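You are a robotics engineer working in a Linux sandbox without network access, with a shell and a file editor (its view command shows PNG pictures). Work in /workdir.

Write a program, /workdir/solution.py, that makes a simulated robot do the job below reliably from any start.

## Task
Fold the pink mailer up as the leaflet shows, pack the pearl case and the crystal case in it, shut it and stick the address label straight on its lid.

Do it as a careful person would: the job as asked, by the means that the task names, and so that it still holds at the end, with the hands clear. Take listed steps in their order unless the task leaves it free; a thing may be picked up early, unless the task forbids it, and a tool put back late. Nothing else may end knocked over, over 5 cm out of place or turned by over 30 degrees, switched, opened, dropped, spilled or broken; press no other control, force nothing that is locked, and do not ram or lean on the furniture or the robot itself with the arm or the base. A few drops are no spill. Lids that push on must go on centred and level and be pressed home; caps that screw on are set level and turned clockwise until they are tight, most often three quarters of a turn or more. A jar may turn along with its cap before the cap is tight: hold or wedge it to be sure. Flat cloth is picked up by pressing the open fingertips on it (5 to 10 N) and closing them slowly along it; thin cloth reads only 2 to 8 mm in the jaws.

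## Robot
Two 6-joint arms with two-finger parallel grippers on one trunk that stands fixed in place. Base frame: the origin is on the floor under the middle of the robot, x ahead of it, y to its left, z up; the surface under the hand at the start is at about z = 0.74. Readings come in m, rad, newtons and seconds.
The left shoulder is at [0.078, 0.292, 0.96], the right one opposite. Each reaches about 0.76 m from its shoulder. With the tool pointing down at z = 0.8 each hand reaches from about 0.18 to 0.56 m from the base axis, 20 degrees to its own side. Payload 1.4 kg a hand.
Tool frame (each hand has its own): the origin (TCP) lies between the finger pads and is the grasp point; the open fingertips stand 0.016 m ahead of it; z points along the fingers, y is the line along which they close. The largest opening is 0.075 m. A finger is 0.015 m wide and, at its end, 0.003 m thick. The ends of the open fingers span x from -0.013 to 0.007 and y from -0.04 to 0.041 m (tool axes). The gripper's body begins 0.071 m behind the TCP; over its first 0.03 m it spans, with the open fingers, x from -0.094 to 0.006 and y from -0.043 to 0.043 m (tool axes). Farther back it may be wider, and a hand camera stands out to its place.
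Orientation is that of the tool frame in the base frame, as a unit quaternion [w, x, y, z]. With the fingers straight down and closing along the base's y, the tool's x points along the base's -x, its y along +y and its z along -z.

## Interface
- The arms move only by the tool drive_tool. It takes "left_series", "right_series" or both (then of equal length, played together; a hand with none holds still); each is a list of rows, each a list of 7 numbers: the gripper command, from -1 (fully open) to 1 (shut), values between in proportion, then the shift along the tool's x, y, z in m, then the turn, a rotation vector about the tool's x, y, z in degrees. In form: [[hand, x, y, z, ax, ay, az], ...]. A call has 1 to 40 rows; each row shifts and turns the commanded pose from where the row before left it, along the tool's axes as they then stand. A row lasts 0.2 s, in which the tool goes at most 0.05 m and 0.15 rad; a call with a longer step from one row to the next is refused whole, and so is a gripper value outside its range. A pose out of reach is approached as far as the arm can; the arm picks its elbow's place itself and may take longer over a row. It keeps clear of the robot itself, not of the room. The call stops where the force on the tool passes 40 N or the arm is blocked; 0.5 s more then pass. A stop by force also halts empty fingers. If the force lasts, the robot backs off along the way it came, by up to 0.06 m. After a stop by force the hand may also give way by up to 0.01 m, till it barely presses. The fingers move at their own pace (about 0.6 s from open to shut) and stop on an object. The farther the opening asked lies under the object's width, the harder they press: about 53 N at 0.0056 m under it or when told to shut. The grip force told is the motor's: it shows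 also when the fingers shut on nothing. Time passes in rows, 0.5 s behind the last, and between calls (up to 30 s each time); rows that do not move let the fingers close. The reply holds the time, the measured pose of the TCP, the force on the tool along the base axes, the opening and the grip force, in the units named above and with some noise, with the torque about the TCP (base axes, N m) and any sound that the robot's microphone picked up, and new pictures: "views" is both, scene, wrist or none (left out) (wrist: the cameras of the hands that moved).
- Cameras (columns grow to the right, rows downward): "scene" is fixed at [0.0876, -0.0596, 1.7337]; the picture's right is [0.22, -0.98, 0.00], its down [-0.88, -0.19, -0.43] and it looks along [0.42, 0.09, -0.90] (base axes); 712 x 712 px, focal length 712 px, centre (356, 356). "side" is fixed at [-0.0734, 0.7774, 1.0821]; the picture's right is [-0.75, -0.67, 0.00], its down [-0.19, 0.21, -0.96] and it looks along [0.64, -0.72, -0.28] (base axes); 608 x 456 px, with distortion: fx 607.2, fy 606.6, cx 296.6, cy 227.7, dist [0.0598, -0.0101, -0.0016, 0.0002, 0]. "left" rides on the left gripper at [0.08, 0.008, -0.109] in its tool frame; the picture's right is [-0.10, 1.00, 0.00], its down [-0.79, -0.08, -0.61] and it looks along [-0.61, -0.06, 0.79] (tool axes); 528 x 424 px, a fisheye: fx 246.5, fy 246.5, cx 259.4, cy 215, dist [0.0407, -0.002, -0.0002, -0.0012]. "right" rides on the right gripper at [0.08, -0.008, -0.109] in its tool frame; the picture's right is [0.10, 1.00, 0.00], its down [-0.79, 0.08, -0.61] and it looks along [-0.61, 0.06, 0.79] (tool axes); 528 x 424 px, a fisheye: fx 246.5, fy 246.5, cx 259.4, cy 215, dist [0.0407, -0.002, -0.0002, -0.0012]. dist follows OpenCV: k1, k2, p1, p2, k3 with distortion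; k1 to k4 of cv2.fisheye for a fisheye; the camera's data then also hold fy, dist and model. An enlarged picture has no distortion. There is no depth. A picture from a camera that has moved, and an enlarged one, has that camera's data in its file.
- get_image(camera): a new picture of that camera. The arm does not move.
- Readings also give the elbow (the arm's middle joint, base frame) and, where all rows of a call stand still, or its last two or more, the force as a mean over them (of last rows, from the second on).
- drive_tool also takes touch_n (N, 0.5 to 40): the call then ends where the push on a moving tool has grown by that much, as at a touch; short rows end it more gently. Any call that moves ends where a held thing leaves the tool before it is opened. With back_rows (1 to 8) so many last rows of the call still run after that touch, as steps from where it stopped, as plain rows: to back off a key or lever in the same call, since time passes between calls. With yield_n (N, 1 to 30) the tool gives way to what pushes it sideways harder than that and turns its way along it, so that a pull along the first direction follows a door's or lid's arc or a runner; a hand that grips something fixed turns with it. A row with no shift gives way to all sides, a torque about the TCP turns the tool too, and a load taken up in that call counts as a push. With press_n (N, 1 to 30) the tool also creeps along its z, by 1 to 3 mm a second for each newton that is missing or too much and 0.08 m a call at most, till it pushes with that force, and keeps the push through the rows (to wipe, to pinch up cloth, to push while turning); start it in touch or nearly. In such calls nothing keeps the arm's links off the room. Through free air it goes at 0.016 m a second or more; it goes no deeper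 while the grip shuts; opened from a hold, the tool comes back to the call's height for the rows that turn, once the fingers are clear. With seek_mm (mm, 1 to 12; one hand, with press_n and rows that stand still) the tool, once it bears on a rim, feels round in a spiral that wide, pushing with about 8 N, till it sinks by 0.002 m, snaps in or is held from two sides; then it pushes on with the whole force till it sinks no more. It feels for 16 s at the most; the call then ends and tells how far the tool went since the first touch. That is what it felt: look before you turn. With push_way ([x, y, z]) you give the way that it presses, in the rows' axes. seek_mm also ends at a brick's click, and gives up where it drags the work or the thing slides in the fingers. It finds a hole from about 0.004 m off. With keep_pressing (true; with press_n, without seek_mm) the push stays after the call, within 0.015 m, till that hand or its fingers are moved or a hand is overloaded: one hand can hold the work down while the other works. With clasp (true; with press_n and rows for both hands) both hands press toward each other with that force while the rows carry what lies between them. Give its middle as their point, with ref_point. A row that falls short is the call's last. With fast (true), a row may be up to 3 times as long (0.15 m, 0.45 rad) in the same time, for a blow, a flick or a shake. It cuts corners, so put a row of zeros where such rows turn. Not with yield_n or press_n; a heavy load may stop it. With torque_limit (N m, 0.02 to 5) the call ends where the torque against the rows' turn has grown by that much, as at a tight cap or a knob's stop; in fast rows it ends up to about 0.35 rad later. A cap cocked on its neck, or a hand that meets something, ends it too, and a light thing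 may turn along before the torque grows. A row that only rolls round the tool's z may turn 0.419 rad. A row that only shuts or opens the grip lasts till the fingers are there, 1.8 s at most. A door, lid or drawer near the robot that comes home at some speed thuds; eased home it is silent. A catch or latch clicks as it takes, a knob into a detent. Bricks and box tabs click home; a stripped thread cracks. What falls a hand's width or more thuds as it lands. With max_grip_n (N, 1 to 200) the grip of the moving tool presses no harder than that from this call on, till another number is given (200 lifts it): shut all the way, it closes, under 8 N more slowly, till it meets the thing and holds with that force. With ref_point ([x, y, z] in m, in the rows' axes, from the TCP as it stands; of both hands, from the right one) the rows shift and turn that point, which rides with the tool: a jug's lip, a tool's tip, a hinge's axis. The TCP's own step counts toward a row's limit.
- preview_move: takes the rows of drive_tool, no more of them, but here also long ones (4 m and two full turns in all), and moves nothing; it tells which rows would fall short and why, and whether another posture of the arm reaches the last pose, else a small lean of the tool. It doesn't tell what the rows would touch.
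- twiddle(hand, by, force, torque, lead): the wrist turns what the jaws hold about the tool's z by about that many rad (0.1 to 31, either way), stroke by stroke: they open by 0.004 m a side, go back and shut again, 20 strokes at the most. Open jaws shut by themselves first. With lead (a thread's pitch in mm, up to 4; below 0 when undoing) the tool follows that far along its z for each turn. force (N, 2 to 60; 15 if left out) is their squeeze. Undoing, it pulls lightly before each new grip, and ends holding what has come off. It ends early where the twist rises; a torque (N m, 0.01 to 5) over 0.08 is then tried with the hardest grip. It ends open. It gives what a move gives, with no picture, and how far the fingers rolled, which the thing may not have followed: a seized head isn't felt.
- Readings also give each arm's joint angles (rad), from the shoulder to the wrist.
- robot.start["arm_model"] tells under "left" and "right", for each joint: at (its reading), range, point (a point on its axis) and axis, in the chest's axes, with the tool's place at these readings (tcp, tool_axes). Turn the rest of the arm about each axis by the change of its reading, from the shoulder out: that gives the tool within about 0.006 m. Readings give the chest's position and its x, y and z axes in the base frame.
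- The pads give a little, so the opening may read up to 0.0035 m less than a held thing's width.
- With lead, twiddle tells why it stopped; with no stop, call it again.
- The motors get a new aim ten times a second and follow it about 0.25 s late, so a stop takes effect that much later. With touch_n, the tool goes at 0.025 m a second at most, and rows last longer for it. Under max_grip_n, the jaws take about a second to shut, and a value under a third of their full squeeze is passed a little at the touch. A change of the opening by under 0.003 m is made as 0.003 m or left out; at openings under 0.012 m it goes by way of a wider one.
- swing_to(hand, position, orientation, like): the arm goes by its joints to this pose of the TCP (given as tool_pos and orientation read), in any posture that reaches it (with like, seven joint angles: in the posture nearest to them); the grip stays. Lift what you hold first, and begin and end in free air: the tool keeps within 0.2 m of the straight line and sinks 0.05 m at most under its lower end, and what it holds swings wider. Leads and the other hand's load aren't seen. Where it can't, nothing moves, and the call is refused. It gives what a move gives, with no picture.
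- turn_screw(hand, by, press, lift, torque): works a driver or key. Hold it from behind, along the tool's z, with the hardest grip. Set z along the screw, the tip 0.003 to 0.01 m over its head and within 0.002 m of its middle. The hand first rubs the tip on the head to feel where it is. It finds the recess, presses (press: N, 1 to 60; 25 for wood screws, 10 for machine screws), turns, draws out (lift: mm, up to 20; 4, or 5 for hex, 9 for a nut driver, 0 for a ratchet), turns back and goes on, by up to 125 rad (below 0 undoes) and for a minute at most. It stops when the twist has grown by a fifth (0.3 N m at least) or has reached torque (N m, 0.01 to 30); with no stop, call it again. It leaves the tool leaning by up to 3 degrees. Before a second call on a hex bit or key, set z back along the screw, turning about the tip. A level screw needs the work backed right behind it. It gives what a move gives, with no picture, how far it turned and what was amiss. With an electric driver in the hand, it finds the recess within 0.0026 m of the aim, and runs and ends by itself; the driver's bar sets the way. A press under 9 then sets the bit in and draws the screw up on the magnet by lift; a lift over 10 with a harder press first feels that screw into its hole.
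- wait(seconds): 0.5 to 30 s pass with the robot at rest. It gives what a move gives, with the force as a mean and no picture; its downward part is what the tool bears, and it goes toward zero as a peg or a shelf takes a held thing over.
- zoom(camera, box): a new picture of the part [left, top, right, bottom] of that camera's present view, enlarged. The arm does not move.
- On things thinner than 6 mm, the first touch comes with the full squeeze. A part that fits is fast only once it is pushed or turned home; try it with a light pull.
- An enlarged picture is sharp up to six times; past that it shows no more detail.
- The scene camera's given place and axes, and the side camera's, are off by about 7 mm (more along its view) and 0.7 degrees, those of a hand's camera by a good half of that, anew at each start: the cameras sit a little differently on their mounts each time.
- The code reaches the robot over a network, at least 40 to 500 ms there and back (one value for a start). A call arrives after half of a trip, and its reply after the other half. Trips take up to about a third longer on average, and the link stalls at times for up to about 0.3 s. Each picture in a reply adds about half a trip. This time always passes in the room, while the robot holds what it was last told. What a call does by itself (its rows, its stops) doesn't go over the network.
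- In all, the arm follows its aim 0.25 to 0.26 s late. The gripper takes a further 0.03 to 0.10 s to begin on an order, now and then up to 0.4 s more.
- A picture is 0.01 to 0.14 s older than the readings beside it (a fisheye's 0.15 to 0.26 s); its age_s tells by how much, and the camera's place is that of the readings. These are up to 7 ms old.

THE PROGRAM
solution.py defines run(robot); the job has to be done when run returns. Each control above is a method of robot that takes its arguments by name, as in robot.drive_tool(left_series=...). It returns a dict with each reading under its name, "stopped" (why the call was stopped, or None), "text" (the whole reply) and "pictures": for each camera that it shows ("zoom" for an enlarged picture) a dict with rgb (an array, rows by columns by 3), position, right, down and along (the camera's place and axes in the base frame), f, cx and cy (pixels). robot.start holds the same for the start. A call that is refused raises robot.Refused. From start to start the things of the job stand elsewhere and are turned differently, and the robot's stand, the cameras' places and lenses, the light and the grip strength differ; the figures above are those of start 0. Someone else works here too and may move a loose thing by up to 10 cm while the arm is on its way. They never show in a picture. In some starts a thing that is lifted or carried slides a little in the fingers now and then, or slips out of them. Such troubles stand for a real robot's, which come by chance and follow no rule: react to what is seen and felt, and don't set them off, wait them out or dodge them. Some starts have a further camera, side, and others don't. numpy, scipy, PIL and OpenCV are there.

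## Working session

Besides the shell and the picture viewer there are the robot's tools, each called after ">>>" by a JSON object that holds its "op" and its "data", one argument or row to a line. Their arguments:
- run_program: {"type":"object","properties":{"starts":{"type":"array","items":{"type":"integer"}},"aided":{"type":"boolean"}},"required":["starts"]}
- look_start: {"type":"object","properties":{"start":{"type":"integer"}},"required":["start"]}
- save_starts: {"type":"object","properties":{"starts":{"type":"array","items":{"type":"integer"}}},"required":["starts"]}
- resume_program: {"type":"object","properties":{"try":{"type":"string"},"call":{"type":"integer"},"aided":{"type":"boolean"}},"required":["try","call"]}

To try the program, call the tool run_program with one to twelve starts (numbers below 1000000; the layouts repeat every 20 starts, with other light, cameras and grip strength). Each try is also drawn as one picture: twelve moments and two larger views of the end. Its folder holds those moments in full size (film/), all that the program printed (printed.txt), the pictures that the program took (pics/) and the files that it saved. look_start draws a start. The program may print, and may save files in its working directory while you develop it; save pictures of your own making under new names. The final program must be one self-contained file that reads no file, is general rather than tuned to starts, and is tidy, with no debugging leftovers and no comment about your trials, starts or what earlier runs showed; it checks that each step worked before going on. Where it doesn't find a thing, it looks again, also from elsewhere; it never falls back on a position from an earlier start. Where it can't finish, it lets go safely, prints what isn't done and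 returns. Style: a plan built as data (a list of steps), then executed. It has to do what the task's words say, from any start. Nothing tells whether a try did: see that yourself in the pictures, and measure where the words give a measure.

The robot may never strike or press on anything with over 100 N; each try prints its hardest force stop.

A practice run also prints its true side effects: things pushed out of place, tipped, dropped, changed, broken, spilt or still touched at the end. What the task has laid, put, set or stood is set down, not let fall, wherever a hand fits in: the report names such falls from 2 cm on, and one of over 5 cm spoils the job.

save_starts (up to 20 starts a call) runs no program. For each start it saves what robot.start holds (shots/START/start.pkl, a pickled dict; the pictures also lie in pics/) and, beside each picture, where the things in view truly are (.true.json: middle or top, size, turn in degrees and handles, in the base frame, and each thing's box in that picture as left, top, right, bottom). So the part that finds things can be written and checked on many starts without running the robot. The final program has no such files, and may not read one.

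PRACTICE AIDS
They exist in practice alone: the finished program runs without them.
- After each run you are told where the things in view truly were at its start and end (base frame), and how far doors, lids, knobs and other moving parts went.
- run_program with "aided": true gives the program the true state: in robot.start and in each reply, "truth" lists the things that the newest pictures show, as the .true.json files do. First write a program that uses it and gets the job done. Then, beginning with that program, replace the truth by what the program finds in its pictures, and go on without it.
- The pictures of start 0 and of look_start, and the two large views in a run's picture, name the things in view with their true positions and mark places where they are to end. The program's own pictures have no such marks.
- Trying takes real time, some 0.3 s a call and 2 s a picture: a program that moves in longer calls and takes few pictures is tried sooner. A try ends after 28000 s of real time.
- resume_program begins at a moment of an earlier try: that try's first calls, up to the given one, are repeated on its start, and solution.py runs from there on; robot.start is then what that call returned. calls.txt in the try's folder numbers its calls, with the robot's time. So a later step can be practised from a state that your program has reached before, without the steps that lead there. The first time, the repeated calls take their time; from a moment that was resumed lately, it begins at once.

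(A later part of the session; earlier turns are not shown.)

```bash
cd /workdir/dev; ls; wc -l [a-s]_*.py; cat a_core.py b_rig.py
```

```text
a_core.py
aims.pkl
ap
attic
b_rig.py
beam.pkl
bld
c_flat.py
clr.py
d_cal.py
dry
dryall
e_card.py
ed.py
exp1.py
f_see.py
g_room.py
lg
looks.py
m_moves.py
mont
n_cases.py
off.py
p_job.py
seg
sm
snap
snaps
t1.py
t10.py
t11.py
t2.py
t3.py
t4.py
t5.py
t6.py
t7.py
t8.py
t9.py
t_bm.py
t_fd.py
t_tr.py
t_v.py
x_exp.py
x_f1.py
x_flip.py
x_lock.py
x_truth.py
y_dev.py
   254 a_core.py
   183 b_rig.py
   123 c_flat.py
   130 d_cal.py
    66 e_card.py
   397 f_see.py
    75 g_room.py
   382 m_moves.py
   112 n_cases.py
   599 p_job.py
  2321 total
"""Fold the pink mailer, pack the two cases in it, shut it and label it."""
import re
from collections import namedtuple
from functools import cached_property
from itertools import chain, permutations, product

import cv2
import numpy as np
from scipy.ndimage import distance_transform_edt, map_coordinates
from scipy.optimize import least_squares
from scipy.spatial import ConvexHull, cKDTree
from scipy.spatial.transform import Rotation

HANDS = ('left', 'right')
OTHER = {'left': 'right', 'right': 'left'}
SIGN = {'left': 1, 'right': -1}             # each hand's side along the base's y
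SIDE = {'left': -1, 'right': 1}             # and along the mailer's x
TABLE = 0.74
X, Y, UP = np.eye(3)
DOWN = np.diag([-1.0, 1.0, -1.0])
TIP = np.array([0.001, 0.0, 0.016])         # middle of the fingers' ends, tool frame
OPENING = 0.075
GIVE = (0.017, 0.04, 0.085, 0.137)          # sag of shoulder, elbow and wrist joints, rad per m of the hand's overhang
SERVO = 1 / np.array([300, 300, 300, 16, 16, 10])                   # how far a joint's reading gives, rad per N m
FLEX = np.array([0.0017, 0.0017, 0.004, 0.0085, 0.0137, 0.0137])    # and how far it gives unread


class Trouble(Exception):
    """A step that could not be done."""


class Cramped(Trouble):
    """A pose that an arm could not get to."""


# ---------------------------------------------------------------- small geometry

def rot(vector):
    return cv2.Rodrigues(np.asarray(vector, float))[0]


def rotvec(matrix):
    return Rotation.from_matrix(matrix).as_rotvec()


def turn(axis, degrees):
    return rot(np.radians(degrees) * np.asarray(axis, float))


def unit(vector):
    vector = np.asarray(vector, float)
    return vector / (np.linalg.norm(vector, axis=-1, keepdims=True) + 1e-12)


def heading(degrees):
    return np.array([np.cos(np.radians(degrees)), np.sin(np.radians(degrees)), 0.0])


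def wrap(degrees, period=360.0):
    return (degrees + period / 2) % period - period / 2


def stance(body, tilt=0.0, lean=0.0):
    """Fingers down with the gripper's body toward `body`, then its back end tilted toward `lean`."""
    return turn(heading(lean + 90), tilt) @ turn(UP, body) @ DOWN


def placed(pose):
    """Origin and axes of things that lie on the table at (x, y, turn in degrees)."""
    pose = np.asarray(pose, float)
    c, s = np.cos(np.radians(pose[..., 2])), np.sin(np.radians(pose[..., 2]))
    axes = np.stack([c, -s, 0 * c, s, c, 0 * c, 0 * c, 0 * c, 0 * c + 1], -1).reshape(c.shape + (3, 3))
    return pose * [1, 1, 0] + TABLE * UP, axes


def in_room(pose, points):
    """Points of a thing's own frame in the base frame, for one pose of it or for many."""
    origin, axes = placed(pose)
    return origin[..., None, :] + np.asarray(points, float) @ np.swapaxes(axes, -1, -2)


def orthonormal(matrix):
    u, _, v = np.linalg.svd(matrix)
    return u @ v


# ---------------------------------------------------------------- arms

class Arm:
    """Closed-form kinematics of one arm, with the joint offsets found by calibration.

    A posture is (azimuth, upper arm's slope, forearm's slope, wrist's slope, side tilt, roll).
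    """

    def __init__(self, model, chest):
        used = [0, 1, 3, 4, 5, 6]
        points = np.array(model['point'])[used] + chest
        axes = unit(np.array(model['axis'])[used])
        tool = orthonormal(np.array(model['tool_axes']).T)
        tcp = np.array(model['tcp']) + chest
        self.foot = np.r_[points[0, :2], points[1, 2]]
        wrist = points[5] + axes[5] * ((points[4] - points[5]) @ axes[5])
        self.lengths = np.linalg.norm(np.diff([self.foot, *points[1:4], wrist], axis=0), axis=1)
        self.hand = tool.T @ (tcp + tool @ TIP - wrist)
        self.home = self.posture(tcp + tool @ TIP, tool)
        across = heading(np.degrees(self.home[0]) + 90)
        pitch = -np.sign(axes[1:4] @ across)
        slopes = np.diag([np.sign(axes[0, 2]), 0, 0, 0, 0, np.sign(axes[5] @ tool[:, 2])])
        slopes[1:4, 1:4] = np.tril(np.ones((3, 3))) * pitch
        tilted = turn(axes[4], 1.0) @ tool
        slopes[4, 4] = np.sign(self.posture(wrist + tilted @ self.hand, tilted)[4] - self.home[4])
        self.to_joints = np.linalg.inv(slopes)
        self.at = np.array(model['at'])[used]
        self.range = np.array(model['range'])[used]
        self.offsets, self.lean = np.zeros(6), np.eye(3)
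        self.shift = np.zeros(3)            # what is left of the error at the place where the hand now works
        self.stated = self.mount = None     # the hand camera's place and axes in the tool frame: as given, as found

    def chain(self, posture):
        """Shoulder, elbow, wrist joint, wrist centre, fingertip, and the tool's axes."""
        g = np.asarray(posture, float)
        c, s = np.cos(g)[..., None], np.sin(g)[..., None]
        out = np.concatenate([c[..., 0, :], s[..., 0, :], 0 * c[..., 0, :]], -1)
        across = np.cross(UP, out)
        points = [self.foot + self.lengths[0] * out]
        for i in (1, 2, 3):
            along = c[..., i, :] * out + s[..., i, :] * UP
            points.append(points[-1] + self.lengths[i] * along)
        z = c[..., 4, :] * along + s[..., 4, :] * across
        x0 = s[..., 3, :] * out - c[..., 3, :] * UP
        x = c[..., 5, :] * x0 + s[..., 5, :] * np.cross(z, x0)
        axes = np.stack([x, np.cross(z, x), z], -1)
        return points + [points[-1] + axes @ self.hand], axes

    def pose(self, posture):
        points, axes = self.chain(posture)
        return points[-1], axes

    def posture(self, tip, axes):
        """The posture for a fingertip pose; NaN where the arm is too short."""
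        wrist = tip - axes @ self.hand - self.foot
        out = unit(wrist * [1, 1, 0])
        z = axes[..., 2]
        slope = np.arctan2(z[..., 2], (z * out).sum(-1))
        tilt = np.arcsin(np.clip((z * np.cross(UP, out)).sum(-1), -1, 1))
        x0 = np.sin(slope)[..., None] * out - np.cos(slope)[..., None] * UP
        roll = np.arctan2((axes[..., 0] * np.cross(z, x0)).sum(-1), (axes[..., 0] * x0).sum(-1))
        r0, upper, fore, link = self.lengths
        r = (wrist * out).sum(-1) - r0 - link * np.cos(slope)
        h = wrist[..., 2] - link * np.sin(slope)
        d = np.hypot(r, h)
        with np.errstate(invalid='ignore'):
            first = np.arctan2(h, r) + np.arccos((upper ** 2 + d ** 2 - fore ** 2) / (2 * upper * d))
            second = np.arctan2(h, r) - np.arccos((fore ** 2 + d ** 2 - upper ** 2) / (2 * fore * d))
        return np.stack([np.arctan2(out[..., 1], out[..., 0]), first, second, slope, tilt, roll], -1)

    def margin(self, posture):
        """How far (rad) the joints are from their ends; negative if out of reach."""
        joints = self.at + (posture - self.home) @ self.to_joints.T
        room = np.minimum(joints - self.range[:, 0], self.range[:, 1] - joints)
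        return np.nan_to_num(room, nan=-1.0).min(-1)

    def error(self, posture):
        """How far the true posture is from the one read: the offsets, and the sag under the hand's weight."""
        points, axes = self.chain(posture)
        centre = points[-1] + axes @ [-0.01, 0, -0.11]
        out = unit((points[0] - self.foot) * [1, 1, 0])
        pitch = np.cumsum([-give * ((centre - points[i]) * out).sum(-1) for i, give in enumerate(GIVE[:3])], 0)
        side = GIVE[3] * np.cross(centre - points[3], -UP) * np.cross(unit(points[3] - points[2]), np.cross(UP, out))
        return self.offsets + np.stack([0 * pitch[0], *pitch, side.sum(-1), 0 * pitch[0]], -1)

    def pose_at(self, posture):
        """The true fingertip pose when this posture is read."""
        tip, axes = self.pose(posture + self.error(posture))
        return self.foot + self.shift + (tip - self.foot) @ self.lean.T, self.lean @ axes

    def read_at(self, tip, axes):
        """The posture that is read at this true fingertip pose."""
        posture = self.posture(self.foot + (tip - self.shift - self.foot) @ self.lean, self.lean.T @ axes)
        return posture - self.error(posture - self.error(posture))

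    def give(self, posture, push, softness):
        """How far the posture gives when the fingertip pushes with this force and torque."""
        (tip, axes), (tips, turned) = self.pose(posture), self.pose(posture + 1e-5 * np.eye(6))
        slopes = np.c_[tips - tip, rotvec(turned @ axes.T)] / 1e-5
        to_posture = np.linalg.inv(self.to_joints)
        return to_posture @ (softness * (to_posture.T @ slopes @ push))

    def arc(self, begin, end, step=0.09):
        """Fingertip poses on the way between two poses when all joints turn evenly."""
        begin, end = self.posture(*begin), self.posture(*end)
        count = int(np.nan_to_num(np.abs(end - begin).max()) / step) + 1
        return self.pose(begin + np.linspace(0, 1, count + 1)[1:, None] * (end - begin))


# ---------------------------------------------------------------- cameras

CELL = 0.005
GRID = np.stack(np.broadcast_arrays(np.arange(-0.1, 0.95, CELL)[:, None], np.arange(-0.75, 0.75, CELL), TABLE), -1)


class View:
    """A picture with its camera's pose and lens."""

    def __init__(self, picture):
        self.rgb = picture['rgb']
        self.size = np.array(self.rgb.shape[1::-1])
        self.position = np.array(picture['position'], float)
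        self.axes = orthonormal(np.array([picture['right'], picture['down'], picture['along']], float).T)
        self.focal = np.array([picture['f'], picture.get('fy', picture['f'])], float)
        self.centre = np.array([picture['cx'], picture['cy']], float)
        self.model = picture.get('model')
        self.dist = picture.get('dist')
        self.doubt = 0.002 if self.model == 'fisheye' else 0.0005     # how far the camera may be from its place, m

    @cached_property
    def colours(self):
        return Colours(self.rgb)

    def scale(self, points):
        """Pixels per m at these points."""
        return self.focal[0] / np.linalg.norm(points.mean(0) - self.position)

    def lens(self, local):
        """Pixels of points that are given in the camera's frame."""
        if self.model == 'fisheye':
            radius = np.hypot(local[..., 0], local[..., 1])
            angle = np.arctan2(radius, local[..., 2])
            bent = angle * (1 + sum(k * angle ** (2 * i + 2) for i, k in enumerate(self.dist)))
            flat = local[..., :2] * (bent / np.maximum(radius, 1e-9))[..., None]
        else:
            flat = local[..., :2] / np.maximum(local[..., 2:], 1e-3)
            if self.model:
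                k1, k2, p1, p2, k3 = self.dist
                a, b = flat[..., 0], flat[..., 1]
                r2 = np.minimum(a * a + b * b, 1.5)
                gain = 1 + k1 * r2 + k2 * r2 ** 2 + k3 * r2 ** 3
                flat = np.stack([a * gain + 2 * p1 * a * b + p2 * (r2 + 2 * a * a),
                                 b * gain + p1 * (r2 + 2 * b * b) + 2 * p2 * a * b], -1)
        return flat * self.focal + self.centre

    def project(self, points):
        return self.lens((np.asarray(points) - self.position) @ self.axes)

    def sample(self, image, pixels):
        flat = np.clip(pixels - 0.5, -9, 9999).astype(np.float32)
        return cv2.remap(image, flat[..., 0], flat[..., 1], cv2.INTER_LINEAR, borderValue=0)

    def inside(self, pixels, border=4):
        return ((pixels > border) & (pixels < self.size - border)).all(-1)

    def from_above(self, image, height=0.0):
        """An image of this view laid on the map's grid, this high over the table."""
        return self.sample(image, self.project(GRID + height * UP))


# ---------------------------------------------------------------- moving the arms

Aim = namedtuple('Aim', 'tip axes gap push rows', defaults=(None, None, None, None, 1))
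FREE = np.zeros(6)


def push(force, lever=(0, 0, 0)):
    """Force and torque at the fingertips' middle for a force that acts this far from it."""
    return np.r_[force, np.cross(lever, force)]


def completed(aim, before):
    """The aim with all that it leaves open taken from the aim before it."""
    return Aim(*(old if new is None else new for old, new in zip(before, aim)))


class Rig:
    """Moves the fingertips through true poses, keeps track of the commands and takes the pictures."""

    def __init__(self, robot):
        self.robot = robot
        self.reading, self.clicks = {}, 0
        self.note(robot.start)
        chest = np.array([0.0, 0.0, robot.start['chest position'][2]])
        self.arms = {h: Arm(robot.start['arm_model'][h], chest) for h in HANDS}
        self.lenses = {name: View(picture) for name, picture in robot.start['pictures'].items()}
        self.fixed = {}     # a fixed camera's true place, and the turn that its given axes are off by
        self.aim, self.command, self.trim, self.adrift = {}, {}, {}, set()
        for h, arm in self.arms.items():
            view, (tip, axes) = self.lenses[h], self.read(h)
            arm.stated = arm.mount = (axes.T @ (view.position - tip), axes.T @ view.axes)
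            self.restart(h, self.gap(h))

    def note(self, reply):
        self.reading.update({k: v for k, v in reply.items() if k != 'pictures'})
        self.clicks += sum(line.count('click') for line in reply.get('text', '').splitlines() if line.startswith('heard'))
        return reply

    def call(self, control, **arguments):
        try:
            return self.note(getattr(self.robot, control)(**arguments))
        except self.robot.Refused as refusal:
            for hand in HANDS:
                self.restart(hand, self.aim[hand].gap)
            raise Trouble(f'{control} was refused: {refusal}') from None

    def restart(self, hand, gap):
        """Take the hand's present pose as its aim, as the robot does after a stop."""
        self.command[hand], self.trim[hand] = self.read(hand), np.zeros(6)
        self.aim[hand] = Aim(*self.where(hand), gap, FREE)
        self.adrift.add(hand)

    def read(self, hand):
        w, x, y, z = self.reading[hand + '_orientation']
        axes = Rotation.from_quat([x, y, z, w]).as_matrix()
        return np.array(self.reading[hand + '_tool_pos']) + axes @ TIP, axes

    def posture(self, hand):
        return self.arms[hand].posture(*self.read(hand))

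    def where(self, hand):
        return self.arms[hand].pose_at(self.posture(hand))

    def gap(self, hand):
        return self.reading[hand + '_finger_gap']

    def force(self, hand):
        return np.array(self.reading[hand + '_ft_force'])

    def sweep(self, frames, step, swing):
        """One aim a row for each hand that the frames name."""
        now = {h: self.aim[h] for h in HANDS if any(h in frame for frame in frames)}
        tracks = {h: [] for h in now}
        for frame in frames:
            goals = {h: completed(frame.get(h, Aim()), now[h]) for h in now}
            legs = {h: (goal.tip - now[h].tip, rotvec(goal.axes @ now[h].axes.T), goal.push - now[h].push)
                    for h, goal in goals.items()}
            needs = [np.linalg.norm(part) / most - 1e-6 for leg in legs.values() for part, most in zip(leg, (step, swing, 6))]
            count = int(np.ceil(max(needs + [goal.rows for goal in goals.values()])))
            for h, (shift, spin, rise) in legs.items():
                tracks[h] += [Aim(now[h].tip + shift * t, rot(spin * t) @ now[h].axes, goals[h].gap, now[h].push + rise * t)
                              for t in np.arange(1, count + 1) / count]
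            now = goals
        return tracks

    def play(self, ways, step=0.03, swing=0.11, rest=0, carrying=False, **options):
        """Lead each hand through its list of aims, all in step. Returns why they stopped early, if they did."""
        frames = [{h: way[i] for h, way in ways.items() if i < len(way)} for i in range(max(map(len, ways.values())))]
        tracks = self.sweep(frames + [{}] * rest, step, swing)
        for h, track in tracks.items():
            postures = self.arms[h].read_at(np.array([t.tip for t in track]), np.array([t.axes for t in track]))
            if self.arms[h].margin(postures).min() < 0.004:
                raise Cramped(f'a pose lies out of the {h} arm\'s reach')
        while any(tracks.values()):
            before = dict(self.aim)
            series = {h + '_series': self.rows(h, track[:40]) for h, track in tracks.items()}
            reply = self.call('drive_tool', **series, **options)
            stop, short = reply['stopped'], [h for h in tracks if h + ' hand out of reach' in reply['text']]
            for h in HANDS if stop else short:
                self.restart(h, self.aim[h].gap)
            if short:
                raise Cramped(f'the {short[0]} arm fell short')
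            if not stop:
                tracks = {h: track[40:] for h, track in tracks.items()}
                continue
            row = re.search(r'stopped in row (\d+)', reply['text'])
            if carrying or not row or 'held thing left' not in reply['text']:
                return stop
            ahead = {h: [before[h]] + tracks.get(h, [before[h]] * max(map(len, tracks.values()))) for h in HANDS}
            tracks = self.sweep([dict(zip(HANDS, pair)) for pair in zip(*ahead.values())][int(row[1]) - 1:], 0.04, 0.12)
        return None

    def settle(self, hand):
        """Make up for what the joints' friction leaves of the last move."""
        for _ in range(3):
            if np.linalg.norm(self.where(hand)[0] - self.aim[hand].tip) > 0.0006:
                lag = self.arms[hand].read_at(*self.aim[hand][:2]) - self.posture(hand)
                self.trim[hand] = np.clip(self.trim[hand] + lag, -0.04, 0.04)
                self.play({hand: [Aim()]}, rest=2)

    def correct(self, hand, error):
        """Take it that the hand is this far from where it was thought to be."""
        self.arms[hand].shift = self.arms[hand].shift + error
        self.aim[hand] = self.aim[hand]._replace(tip=self.aim[hand].tip + error)

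    def travel(self, ways, **options):
        """Swing hands through free air along their lists of aims."""
        self.trim.update({h: np.zeros(6) for h in ways})
        stop = self.play(ways, step=0.04, swing=0.12, **options)
        if stop:
            raise Trouble(f'a hand was held up on its way: {stop}')
        for h in self.adrift & set(ways):
            self.anchor(h)

    def direct(self, hand, goal):
        """The aims that lead to a goal with all joints turning evenly."""
        return [Aim(*pose, goal.gap, FREE) for pose in zip(*self.arms[hand].arc(self.aim[hand][:2], goal[:2]))]

    def anchor(self, hand):
        """Give the hand its present command anew as an absolute pose, since a stop leaves it unknown."""
        tip, axes = self.command[hand]
        x, y, z, w = Rotation.from_matrix(axes).as_quat().tolist()
        self.call('swing_to', hand=hand, position=(tip - axes @ TIP).tolist(), orientation=[w, x, y, z],
                  like=list(self.reading[hand + '_joint angles']))
        self.adrift.discard(hand)

    def rows(self, hand, track):
        arm, rows = self.arms[hand], []
        for aim in track:
            posture = arm.read_at(aim.tip, aim.axes)
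            tip, axes = arm.pose(posture + self.trim[hand] + arm.give(posture, aim.push, SERVO + FLEX))
            old_tip, old_axes = self.command[hand]
            shift = old_axes.T @ (tip - axes @ TIP - old_tip + old_axes @ TIP)
            grip = np.clip(1 - 2 * aim.gap / OPENING, -1, 1)
            rows.append([float(v) for v in (grip, *shift, *np.degrees(rotvec(old_axes.T @ axes)))])
            self.command[hand], self.aim[hand] = (tip, axes), aim
        return rows

    def camera(self, name):
        """A camera's true place, its true axes and the axes that the robot gives for it."""
        if name in HANDS:
            arm, (tip, axes) = self.arms[name], self.where(name)
            return tip + axes @ arm.mount[0], axes @ arm.mount[1], self.read(name)[1] @ arm.stated[1]
        lens = self.lenses[name]
        position, error = self.fixed.get(name, (lens.position, np.eye(3)))
        return position, error @ lens.axes, lens.axes

    def see(self, name, points=None, border=10):
        """A new view of a camera, put where the camera truly is; with points, enlarged round them. None if they are out of it."""
        if points is None:
            picture = self.call('get_image', camera=name)['pictures'][name]
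        else:
            lens, (position, axes, _) = self.lenses[name], self.camera(name)
            pixels = lens.lens((np.reshape(points, (-1, 3)) - position) @ axes)
            low, high = np.maximum(pixels.min(0) - border, 0), np.minimum(pixels.max(0) + border, lens.size)
            if (high - low).min() < border:
                return None
            picture = self.call('zoom', camera=name, box=[int(v) for v in (*low, *high)])['pictures']['zoom']
        view, (position, axes, given) = View(picture), self.camera(name)
        view.position, view.axes = position, axes @ given.T @ view.axes
        return view
```

```bash
cd /workdir/dev; cat m_moves.py
```

```text
# ---------------------------------------------------------------- moves, as data in a thing's own frame

Move = namedtuple('Move', 'verb hand aims options')
NONE = np.zeros(3)


def aim(point, axes, gap=0.0, finger=NONE, force=NONE, rows=1):
    """An aim given in mm. With `finger`, the point is for the fingertip on that side; `force` is what it pushes with."""
    offset = axes[:, 1] * np.sign(axes[:, 1] @ finger) * gap / 2000
    return Aim(np.asarray(point) / 1000 - offset, axes, gap / 1000, push(force, offset), rows)


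def pointing(body, tilt=0.0, lean=0.0):
    """A stance in the mailer's frame; its directions are counted from the mailer's y, toward its left."""
    return stance(body + 90, tilt, lean + 90)


def approach(hand, goal, by='mailer'):
    """Through free air, round whatever is in the way; from there the hand's camera checks where this thing is."""
    return Move('approach', hand, [goal], {'by': by})


def go(hand, *aims, **options):
    """Straight from aim to aim."""
    return Move('go', hand, aims, options)


def leave(hand, *aims, **options):
    """Like go; then the hand is free and returns to its lookout."""
    return Move('leave', hand, aims, options)


def spare(hand, *aims):
    """Aims that are not gone to, but for which there has to be room."""
    return Move('spare', hand, aims, {})


def held(hand, name, width):
    """The fingers should now have a thing of this width (mm) between them."""
    return Move('held', hand, (), {'name': name, 'width': width / 1000})


def hold(seconds=7):
    """A crease takes its set while it is held."""
    return Move('hold', None, (), {'seconds': seconds})


def look(**bent):
    """Find the mailer anew; the keywords tell which creases should have changed, and to what."""
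    return Move('look', None, (), {'bent': {name.replace('_', ' '): angle for name, angle in bent.items()}})


def crease(name, along):
    """A point of a flat flap's crease, the way the flap runs from there, and its length."""
    _, start, way, outline = PANELS[name]
    out = np.array([*way, 0.0])
    point = np.array([*start, 1.6]) + np.abs(np.cross(out, UP)) * along
    return point, out, ((np.array(outline) - start) @ way).max()


def if_small(deviation, most):
    """A felt deviation, or none if it is too large to be one, as when the moves are only rehearsed."""
    return deviation * (abs(deviation) < most)


def rest_angle(held):
    """Where a crease springs back to after it was held at this angle."""
    return 0.65 * (held - 12)


# ---------------------------------------------------------------- folding the tray

def flip(job, hand, name, along, body, most):
    """Lift a flat flap: one fingertip bears on the card inside the crease, the other on the flap's edge, and the hand rolls."""
    hinge, out, length = crease(name, along)
    press, squeezed = 16, 0.03

    def axes(angle):
        return turn(np.cross(out, UP), angle) @ pointing(body)

    def heel(height, force=0, rows=1):
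        return aim(hinge + out * (length + 2.5) + (height - 1.6) * UP, axes(-2), length + 16.5, out, rows=rows)._replace(push=push(-force * UP))

    def toe(angle, force, opened=0, height=0, rows=1):
        span = inset * np.cos(np.radians(angle)) + np.sqrt(length ** 2 - (inset * np.sin(np.radians(angle))) ** 2) - angle / 30
        one = aim(spot + height * UP, axes(angle), span + opened, -out, -force * UP, rows)
        return one if opened else one._replace(gap=squeezed)

    inset, spot = 10, hinge - 14 * out
    yield spare(hand, toe(most + 2, 0, 1))
    yield approach(hand, heel(60))
    yield go(hand, heel(4), rest=2, settle=True)
    yield go(hand, heel(0, rows=2), heel(0, press), rest=1)
    yield go(hand, Aim(gap=squeezed), rest=6, max_grip_n=7)
    inset += if_small(1000 * job.rig.gap(hand) - length - inset, 18)
    spot = hinge + out * (if_small((1000 * job.fingertip(hand) - hinge) @ out - (length - inset) / 2, 9) - inset)
    yield go(hand, *[toe(a, press) for a in (-1.5, 0, *np.linspace(2, most, most // 3))], rest=1)
    yield hold(5)
    yield go(hand, toe(most / 2, 0.6 * press), swing=0.08)
    yield leave(hand, toe(most / 2, 0, 10, 3, 3), toe(most / 2, 0, 10, 60), max_grip_n=200)


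def sweep(job, hand, name, along, body, lean, gap, last, pin_at, pin_axes, force):
    """Get under a lifted flap and lay it over while the other hand pins the base: with the shut fingers, or with one finger's pad."""
    hinge, out, length = crease(name, along)
    axes, steep, thick = turn(np.cross(out, UP), -lean) @ pointing(body), (90 if gap else 101) - lean, 0.8 if gap else 2.5
    first, rest, helper = np.clip(job.angles[name], 6, 90), rest_angle(last), OTHER[hand]

    def way(angle):
        return out * np.cos(np.radians(angle)) + UP * np.sin(np.radians(angle))

    def at(angle, off=0, force=0, height=0, rows=1):
        edge, face = hinge - PIVOT * UP + length * way(angle), max(angle, steep)
        depth = np.interp(angle, [35, 70], [min(length * way(first)[2] - gap / 25, 12), 12])
        return aim(edge - depth * way(face) - (thick + off) * way(face + 90) + height * UP, axes, gap, out, force * way(face + 90), rows)

    def pin(height, force=0, rows=1):
        return aim((*pin_at, height), pin_axes, force=-force * UP, rows=rows)

    yield approach(hand, at(first, 6, 0, 50))
    yield approach(helper, pin(85))
    yield go(helper, pin(6), pin(1.6, rows=2), pin(1.6, 14), rest=1)
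    yield go(hand, at(first, 6), rest=1)
    yield go(hand, at(first, 0, force, rows=3), *[at(a, 0, force) for a in (*np.arange(first + 5, last, 5), last)], rest=2)
    yield hold()
    yield go(hand, *[at(a, 2) for a in np.linspace(last, rest - 5, 7)], at(rest - 5, 8), at(rest - 5, 10, 0, 55), rest=1)
    yield leave(helper, pin(1.6), pin(90))
    yield leave(hand)


def front_grip(job, hand, gap, height=0, force=0, rows=1):
    """An aim on the raised front wall, near this hand's end of it."""
    side, wall = SIDE[hand], np.clip(job.angles['front'], 80, 92)
    axes = turn(X, 90 - wall) @ pointing(side * 90, 32, -side * 90)
    return aim(on_panel('front', (side * 42, -76.6 - height, PIVOT), {'front': wall}), axes, gap, force=-force * UP, rows=rows)


def take_front(job, hand):
    yield approach(hand, front_grip(job, hand, 32, 55))
    yield go(hand, front_grip(job, hand, 32), rest=1)
    yield go(hand, front_grip(job, hand, 0), rest=2, max_grip_n=30)
    yield go(hand, front_grip(job, hand, 0, force=4))


def release_front(job, hand):
    yield leave(hand, Aim(push=FREE), Aim(gap=0.024, rows=3), front_grip(job, hand, 24, 70))


def round_corner(hand, corner, inward, angle, off=0, force=0, rise=0, rows=1):
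    """An aim that leads a flap round its upright crease at `corner` with one finger, the other one behind its wall."""
    side, c, s = SIDE[hand], np.cos(np.radians(angle)), np.sin(np.radians(angle))
    normal = -side * s * X + c * inward
    point = corner + side * (30 * c + 6) * X + (30 * s - 4 * np.clip(3 * c, 0, 1)) * inward + rise * UP - (1 + off) * normal
    gap = min(60, (point - corner) @ inward + 1.3 + np.interp(angle, [90, 135], [14, 0])) if angle > 60 else 45
    return aim(point, pointing(side * 90, 38, -side * 90), gap, inward, force * normal, rows)


def fold_front_ear(job, hand):
    def at(*how, **more):
        return round_corner(hand, np.array([SIDE[hand] * 89.4, -54, 23]), Y, *how, **more)

    yield from take_front(job, OTHER[hand])
    yield approach(hand, at(0, 10, rise=55))
    yield go(hand, at(0, 10), rest=1)
    yield go(hand, *[at(a, 0, np.interp(a, [0, 110, 135], [0.4, 1, 0])) for a in range(0, 136, 9)], rest=1)
    yield go(hand, at(150, rows=2), at(163, rows=2)._replace(gap=0.012), rest=2)
    yield hold()
    yield go(hand, *[at(a, 1, rows=2) for a in (150, 130, 110, 95)], at(92, 6), at(92, 6, rise=50), rest=1)
    yield from release_front(job, OTHER[hand])
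    yield leave(hand)


def ear_grip(wall, lean, gap, force=0, height=0, out=0, rows=1):
    """An aim on the right back ear, by which the right hand turns the back wall; `out` swings the ear outward."""
    point = on_panel('right back ear', (110.4, 78, PIVOT), {'back': wall, 'right back ear': 90 - out})
    return aim(point + height * UP, turn(UP, out) @ pointing(0, lean, 180), gap, force=-force * UP, rows=rows)


def turn_back(first, last):
    yield approach('right', ear_grip(first, -8, 26, height=50))
    yield go('right', ear_grip(first, -8, 26), rest=1, settle=True)
    yield go('right', ear_grip(first, -8, 0), rest=3, max_grip_n=200)
    yield go('right', *[ear_grip(a, a - first - 8, 0, 3) for a in np.linspace(first, last, 13)], rest=2)


def lift_back(job):
    """The first part of the back wall's way. The left hand keeps its hold, for the lid's weight might tip the blank."""
    first = job.angles['back']
    if 'left' not in job.busy:
        yield from take_front(job, 'left')
        yield look()
    yield from turn_back(first, 66)
    yield hold()
    yield go('right', *[ear_grip(a, a - first - 8, 0, 1) for a in np.linspace(66, 35, 5)], rest=1)
    yield leave('right', ear_grip(35, 27 - first, 20, rows=3), ear_grip(35, 27 - first, 20, height=60))


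def roll_side(job, hand):
    """Raise a side wall, roll its inner wall over the ears and press the tabs home."""
    side = SIDE[hand]

    def under(outer, top, inner, along, off):
        angles = np.radians(np.cumsum([outer, top, inner]))
        ways = np.c_[np.cos(angles), np.sin(angles)]
        return (92, PIVOT) + np.array([54.6, 5.8, along]) @ ways + off * ways[2, ::-1] * (1, -1)

    def rolling(point, tilt, gap):
        axes = turn(Y, side * tilt) @ pointing(0, np.interp(tilt, [45, 62], [32, 20]), 180)
        return aim((side * point[0], 0, point[1]), axes, gap, -side * X)

    def pressing(spin, lean, tilt, gap, x, y, z, force=0):
        return aim((side * x + slid, y, z), turn(Y, side * tilt) @ pointing(side * spin, lean, 180), gap, side * X + Y, -force * UP)

    def roll(*stations, rest=1, **options):
        return go(hand, *[rolling(*s) for s in stations], step=0.007, swing=0.07, rest=rest, **options)

    def press(*stations, rest=1):
        return go(hand, *[pressing(*s) for s in stations], step=0.005, swing=0.06, rest=rest)

    yield approach(hand, rolling((212, 70), 45, 0))
    yield roll(((210, 7), 45, 0))
    yield roll(((196, 8), 45, 0), ((192, 22), 45, 0), ((185, 36), 45, 0), (under(22, 11, 31, 40, 2), 45, 20),
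               (under(37, 17, 36, 38, 2), 45, 50), (under(55, 30, 40, 36, 1), 45, 50), ((76, 77), 45, 52))
    yield roll(((66, 62), 45, 44))
    yield roll(((64, 46), 36, 38), ((64, 38), 28, 34))
    yield roll(((70, 30), 14, 24))
    yield roll(((78, 28), 4, 15))
    yield roll(((85, 26), 0, 7), rest=3, max_grip_n=12)
    yield hold()
    slid = if_small(1000 * job.fingertip(hand)[0] - side * 88, 9)
    yield press((0, 32, 0, 14, 92.8, 0, 26), (0, 32, 0, 14, 92.8, 0, 42))
    yield press((20, 32, 3, 20, 95, 2, 46), (40, 30, 8, 30, 96, 8, 51))
    yield press((55, 28, 14, 40, 94.5, 16, 55), (70, 28, 22, 48, 93, 24, 57))
    for spin in (84, 87, 82, 90):   # the far fingertip climbs the wall's top, the near one swings the tabs out over their slots
        yield press((79, 28, 30, 50, 91, 30, 58.5, 0.5), (84, 28, 30, 50, 86, 31, 59.5, 1), (84, 28, 30, 50, 86, 31, 59.5, 4))
        yield press((80, 27, 14, 54, 87.5, 32, 59, 4), (78, 27, 3, 58, 88, 32, 59, 4), rest=2)
        yield press((spin - 4, 27, -4, 58, 88, 32, 59, 4), (spin, 27, -7, 58, 88, 32, 59, 4), rest=2)
        for force in (10, 15, 20):
            yield press((spin, 27, -7, 58, 88, 32, 58, force), rest=2)
            if latched(job, hand):
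                yield press((spin, 27, -7, 58, 88, 32, 59, 2), (77, 27, -4, 58, 87, 32, 58))
                return (yield leave(hand, pressing(74, 27, 0, 58, 85, 32, 100), step=0.005))
        yield press((spin, 27, -7, 58, 88, 32, 59, 4), (80, 27, 14, 54, 87.5, 32, 59, 4))
    yield leave(hand, pressing(80, 27, 14, 54, 85, 32, 100), step=0.005)


def latched(job, hand):
    """Whether a side wall's two tabs have been heard to click home."""
    return job.rig.clicks >= 2 + 2 * HANDS.index(hand)


def lock_left(job):
    """Stand the back wall up and keep it there till the left side wall has caught its ear."""
    first = np.clip(job.angles['back'], 25, 85)
    lean = 91 - first - 8
    if 'left' not in job.busy:
        yield from take_front(job, 'left')
        yield look()
    yield from turn_back(first, 91)
    yield go('right', ear_grip(91, lean, 0, 6))
    yield from release_front(job, 'left')
    yield go('right', *[ear_grip(91, lean, 0, 6, out=a) for a in (9, 18, 27)], rest=1)
    yield look(back=91, right_back_ear=63)
    for _ in range(3):
        if not latched(job, 'left'):
            yield from roll_side(job, 'left')
    yield go('right', *[ear_grip(91, lean, 0, 3, out=a) for a in (18, 9, 0, -8)], rest=1)
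    last = ear_grip(91, lean, 16, out=-8, rows=3)
    yield leave('right', last, Aim(last.tip - 0.02 * last.axes[:, 2] + 0.065 * UP))


def on_ridge(height, force=0, rows=1):
    """An aim for the left hand on the locked left wall, where it pins the tray."""
    return aim((-89.3 - 0.7 * max(height - 62, 0), 0, height), turn(Y, -35) @ pointing(0), force=-force * UP, rows=rows)


def lock_right(job):
    def pin(height, force=0, rows=1):
        return aim((-74.7, 0, 58.1 + height), turn(Y, -62) @ pointing(-90), 40, force=-force * UP, rows=rows)

    def ears(x, height):
        return aim((x, 0, height), pointing(90, 38, -90), 44)

    if job.angles['right outer'] < 20:      # an ear that stands out would stop the wall
        yield approach('right', ears(116, 70))
        yield go('right', ears(116, 22), ears(100, 22), ears(86, 22), rest=2)
        yield leave('right', ears(108, 22), ears(116, 70))
    yield approach('left', pin(35))
    yield go('left', pin(4), pin(0, rows=2), pin(0, 10), rest=1)
    yield from roll_side(job, 'right')
    yield leave('left', pin(0), pin(80))


# ---------------------------------------------------------------- folding the lid and shutting it

def fold_wing(job, hand, tight=23):
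    side, helper = SIDE[hand], OTHER[hand]
    axes = pointing(-side * 90, 38, side * 90)

    def lid(gap, back, rows=1):
        return aim(np.array([-side * 45, 53.4, 128]) - back * axes[:, 2], axes, gap, rows=rows)

    def at(*how, **more):
        return round_corner(hand, np.array([side * 82.4, 53.4, 122]), -Y, *how, **more)

    yield approach(helper, lid(36, 105))
    yield go(helper, lid(36, 0), rest=1, settle=True)
    yield go(helper, lid(0, 0), rest=2, max_grip_n=30)
    yield approach(hand, at(0, 10, rise=50))
    yield go(hand, at(0, 10), rest=1)
    yield go(hand, *[at(a, 0, np.interp(a, [0, 110, 135], [0.3, 1.5, 0])) for a in range(0, 136, 9)], rest=1)
    yield go(hand, aim((side * 40, 54.2, 122), at(0).axes, tight, Y, rows=4), rest=2)
    yield hold()
    yield leave(hand, *[at(a, 1, rows=2) for a in (135, 120, 105, 92, 82)], at(78, 6), at(78, 6, rise=45))
    yield leave(helper, lid(30, 0, 3), lid(30, 105))


def pin_ridge():
    yield approach('left', on_ridge(100))
    yield go('left', on_ridge(62), rest=1, settle=True)
    yield go('left', on_ridge(57.5, rows=2), on_ridge(57.5, 18), rest=1)


def fold_tuck(job):
    """Pinch the tuck flap down to its crease and turn it while the lid leans back."""
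    def at(lid, tuck, gap, along=9, aside=0, rows=1):
        point = on_panel('tuck', (25 + aside, 207.3 + along, PIVOT), {'back': 89.4, 'lid': lid, 'tuck': tuck})
        return aim(point, turn(X, lid + tuck) @ pointing(90, 20, -90), gap, rows=rows)

    lid, tuck = job.angles['lid'], job.angles['tuck']
    yield from pin_ridge()
    yield approach('right', at(lid, tuck, 36, 20, 95))
    yield go('right', at(lid, tuck, 36, 20), at(lid, tuck, 36), rest=1, settle=True)
    yield go('right', at(lid, tuck, 0), rest=2, max_grip_n=40)
    yield go('right', *[at(*stage) for stage in np.linspace((lid, tuck, 0, 9), (-30, 106, 0, 5), 18)], rest=1)
    yield hold()
    yield leave('right', *[at(*stage) for stage in np.linspace((-30, 106, 0, 5), (-9, 58, 0, 5), 6)],
                at(-9, 58, 24, 5, rows=3), at(-9, 58, 24, 40, 20), at(-9, 58, 24, 45, 100))
    yield leave('left', on_ridge(57.5), on_ridge(120))


def shut(job):
    """Bring the lid down with the far fingertip while the near one curls the tuck flap in behind the front wall."""
    def on(panel, along, lid, tuck=0):
        return on_panel(panel, (25, PANELS[panel][1][1] + along, 0), {'back': 91, 'lid': lid, 'tuck': tuck})

    def spanning(lid, along, near, force=NONE, rows=1):
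        far = on('lid', along, lid)
        span = far - near
        bearing = 110 * np.radians(0.5 * lid + 10) * (lid > 0) / along * turn(X, lid) @ -Y
        axes = turn(X, np.degrees(np.arctan2(span[2], span[1]))) @ pointing(90, 10, -90)
        return aim((far + near) / 2 + UP, axes, min(np.linalg.norm(span), 75), rows=rows)._replace(
            push=push(bearing, span / 2000) + push(force, -span / 2000))

    def both(lid, tuck, along, out):
        return spanning(lid, along, on('tuck', out, lid, tuck), 87 * np.radians(max(tuck - 62, 0)) / out * turn(X, lid + tuck) @ -Y)

    def one(lid, along, lean=0, gap=75, rows=1):
        return spanning(lid, along, on('lid', along, lid) - gap * (turn(X, lean) @ Y), rows=rows)

    def slowly(*aims, step=0.004):
        return go('right', *aims, step=step, rest=2)

    begin, end = one(min(job.angles['lid'], 0) - 8, 85), one(90, 80)
    yield from pin_ridge()
    yield approach('right', begin._replace(tip=begin.tip + (0.11, 0, 0.035)))
    yield slowly(begin._replace(tip=begin.tip + 0.035 * UP), begin, step=0.03)
    yield slowly(*[one(a, np.interp(a, [-15, 45], [80, 72]), np.interp(a, [0, 45], [0, -18])) for a in range(-15, 46, 5)], step=0.01)
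    yield slowly(one(45, 72, -18, 54, 3), both(45, 62, 70, 35), step=0.006)
    yield slowly(*[both(*stage) for stage in np.linspace((45, 62, 70, 35), (47, 120, 67, 33), 11)[1:]], step=0.006)
    yield slowly(both(60, 117, 67, 31))
    yield slowly(both(66, 115, 67, 30))
    yield slowly(both(75, 112, 67, 28))
    yield slowly(one(76, 68, 25, 36), one(76, 68, 8, 36))
    yield slowly(one(77, 70, 5, 50), one(78, 76, 3, 72))
    yield slowly(one(85, 80), end)
    for force in (3, 6):
        yield slowly(end._replace(push=push(-force * UP, 0.0375 * Y)))
    yield leave('right', end._replace(push=FREE), Aim(end.tip + 0.07 * UP), step=0.01)
    yield leave('left', on_ridge(57.5), on_ridge(120))
```

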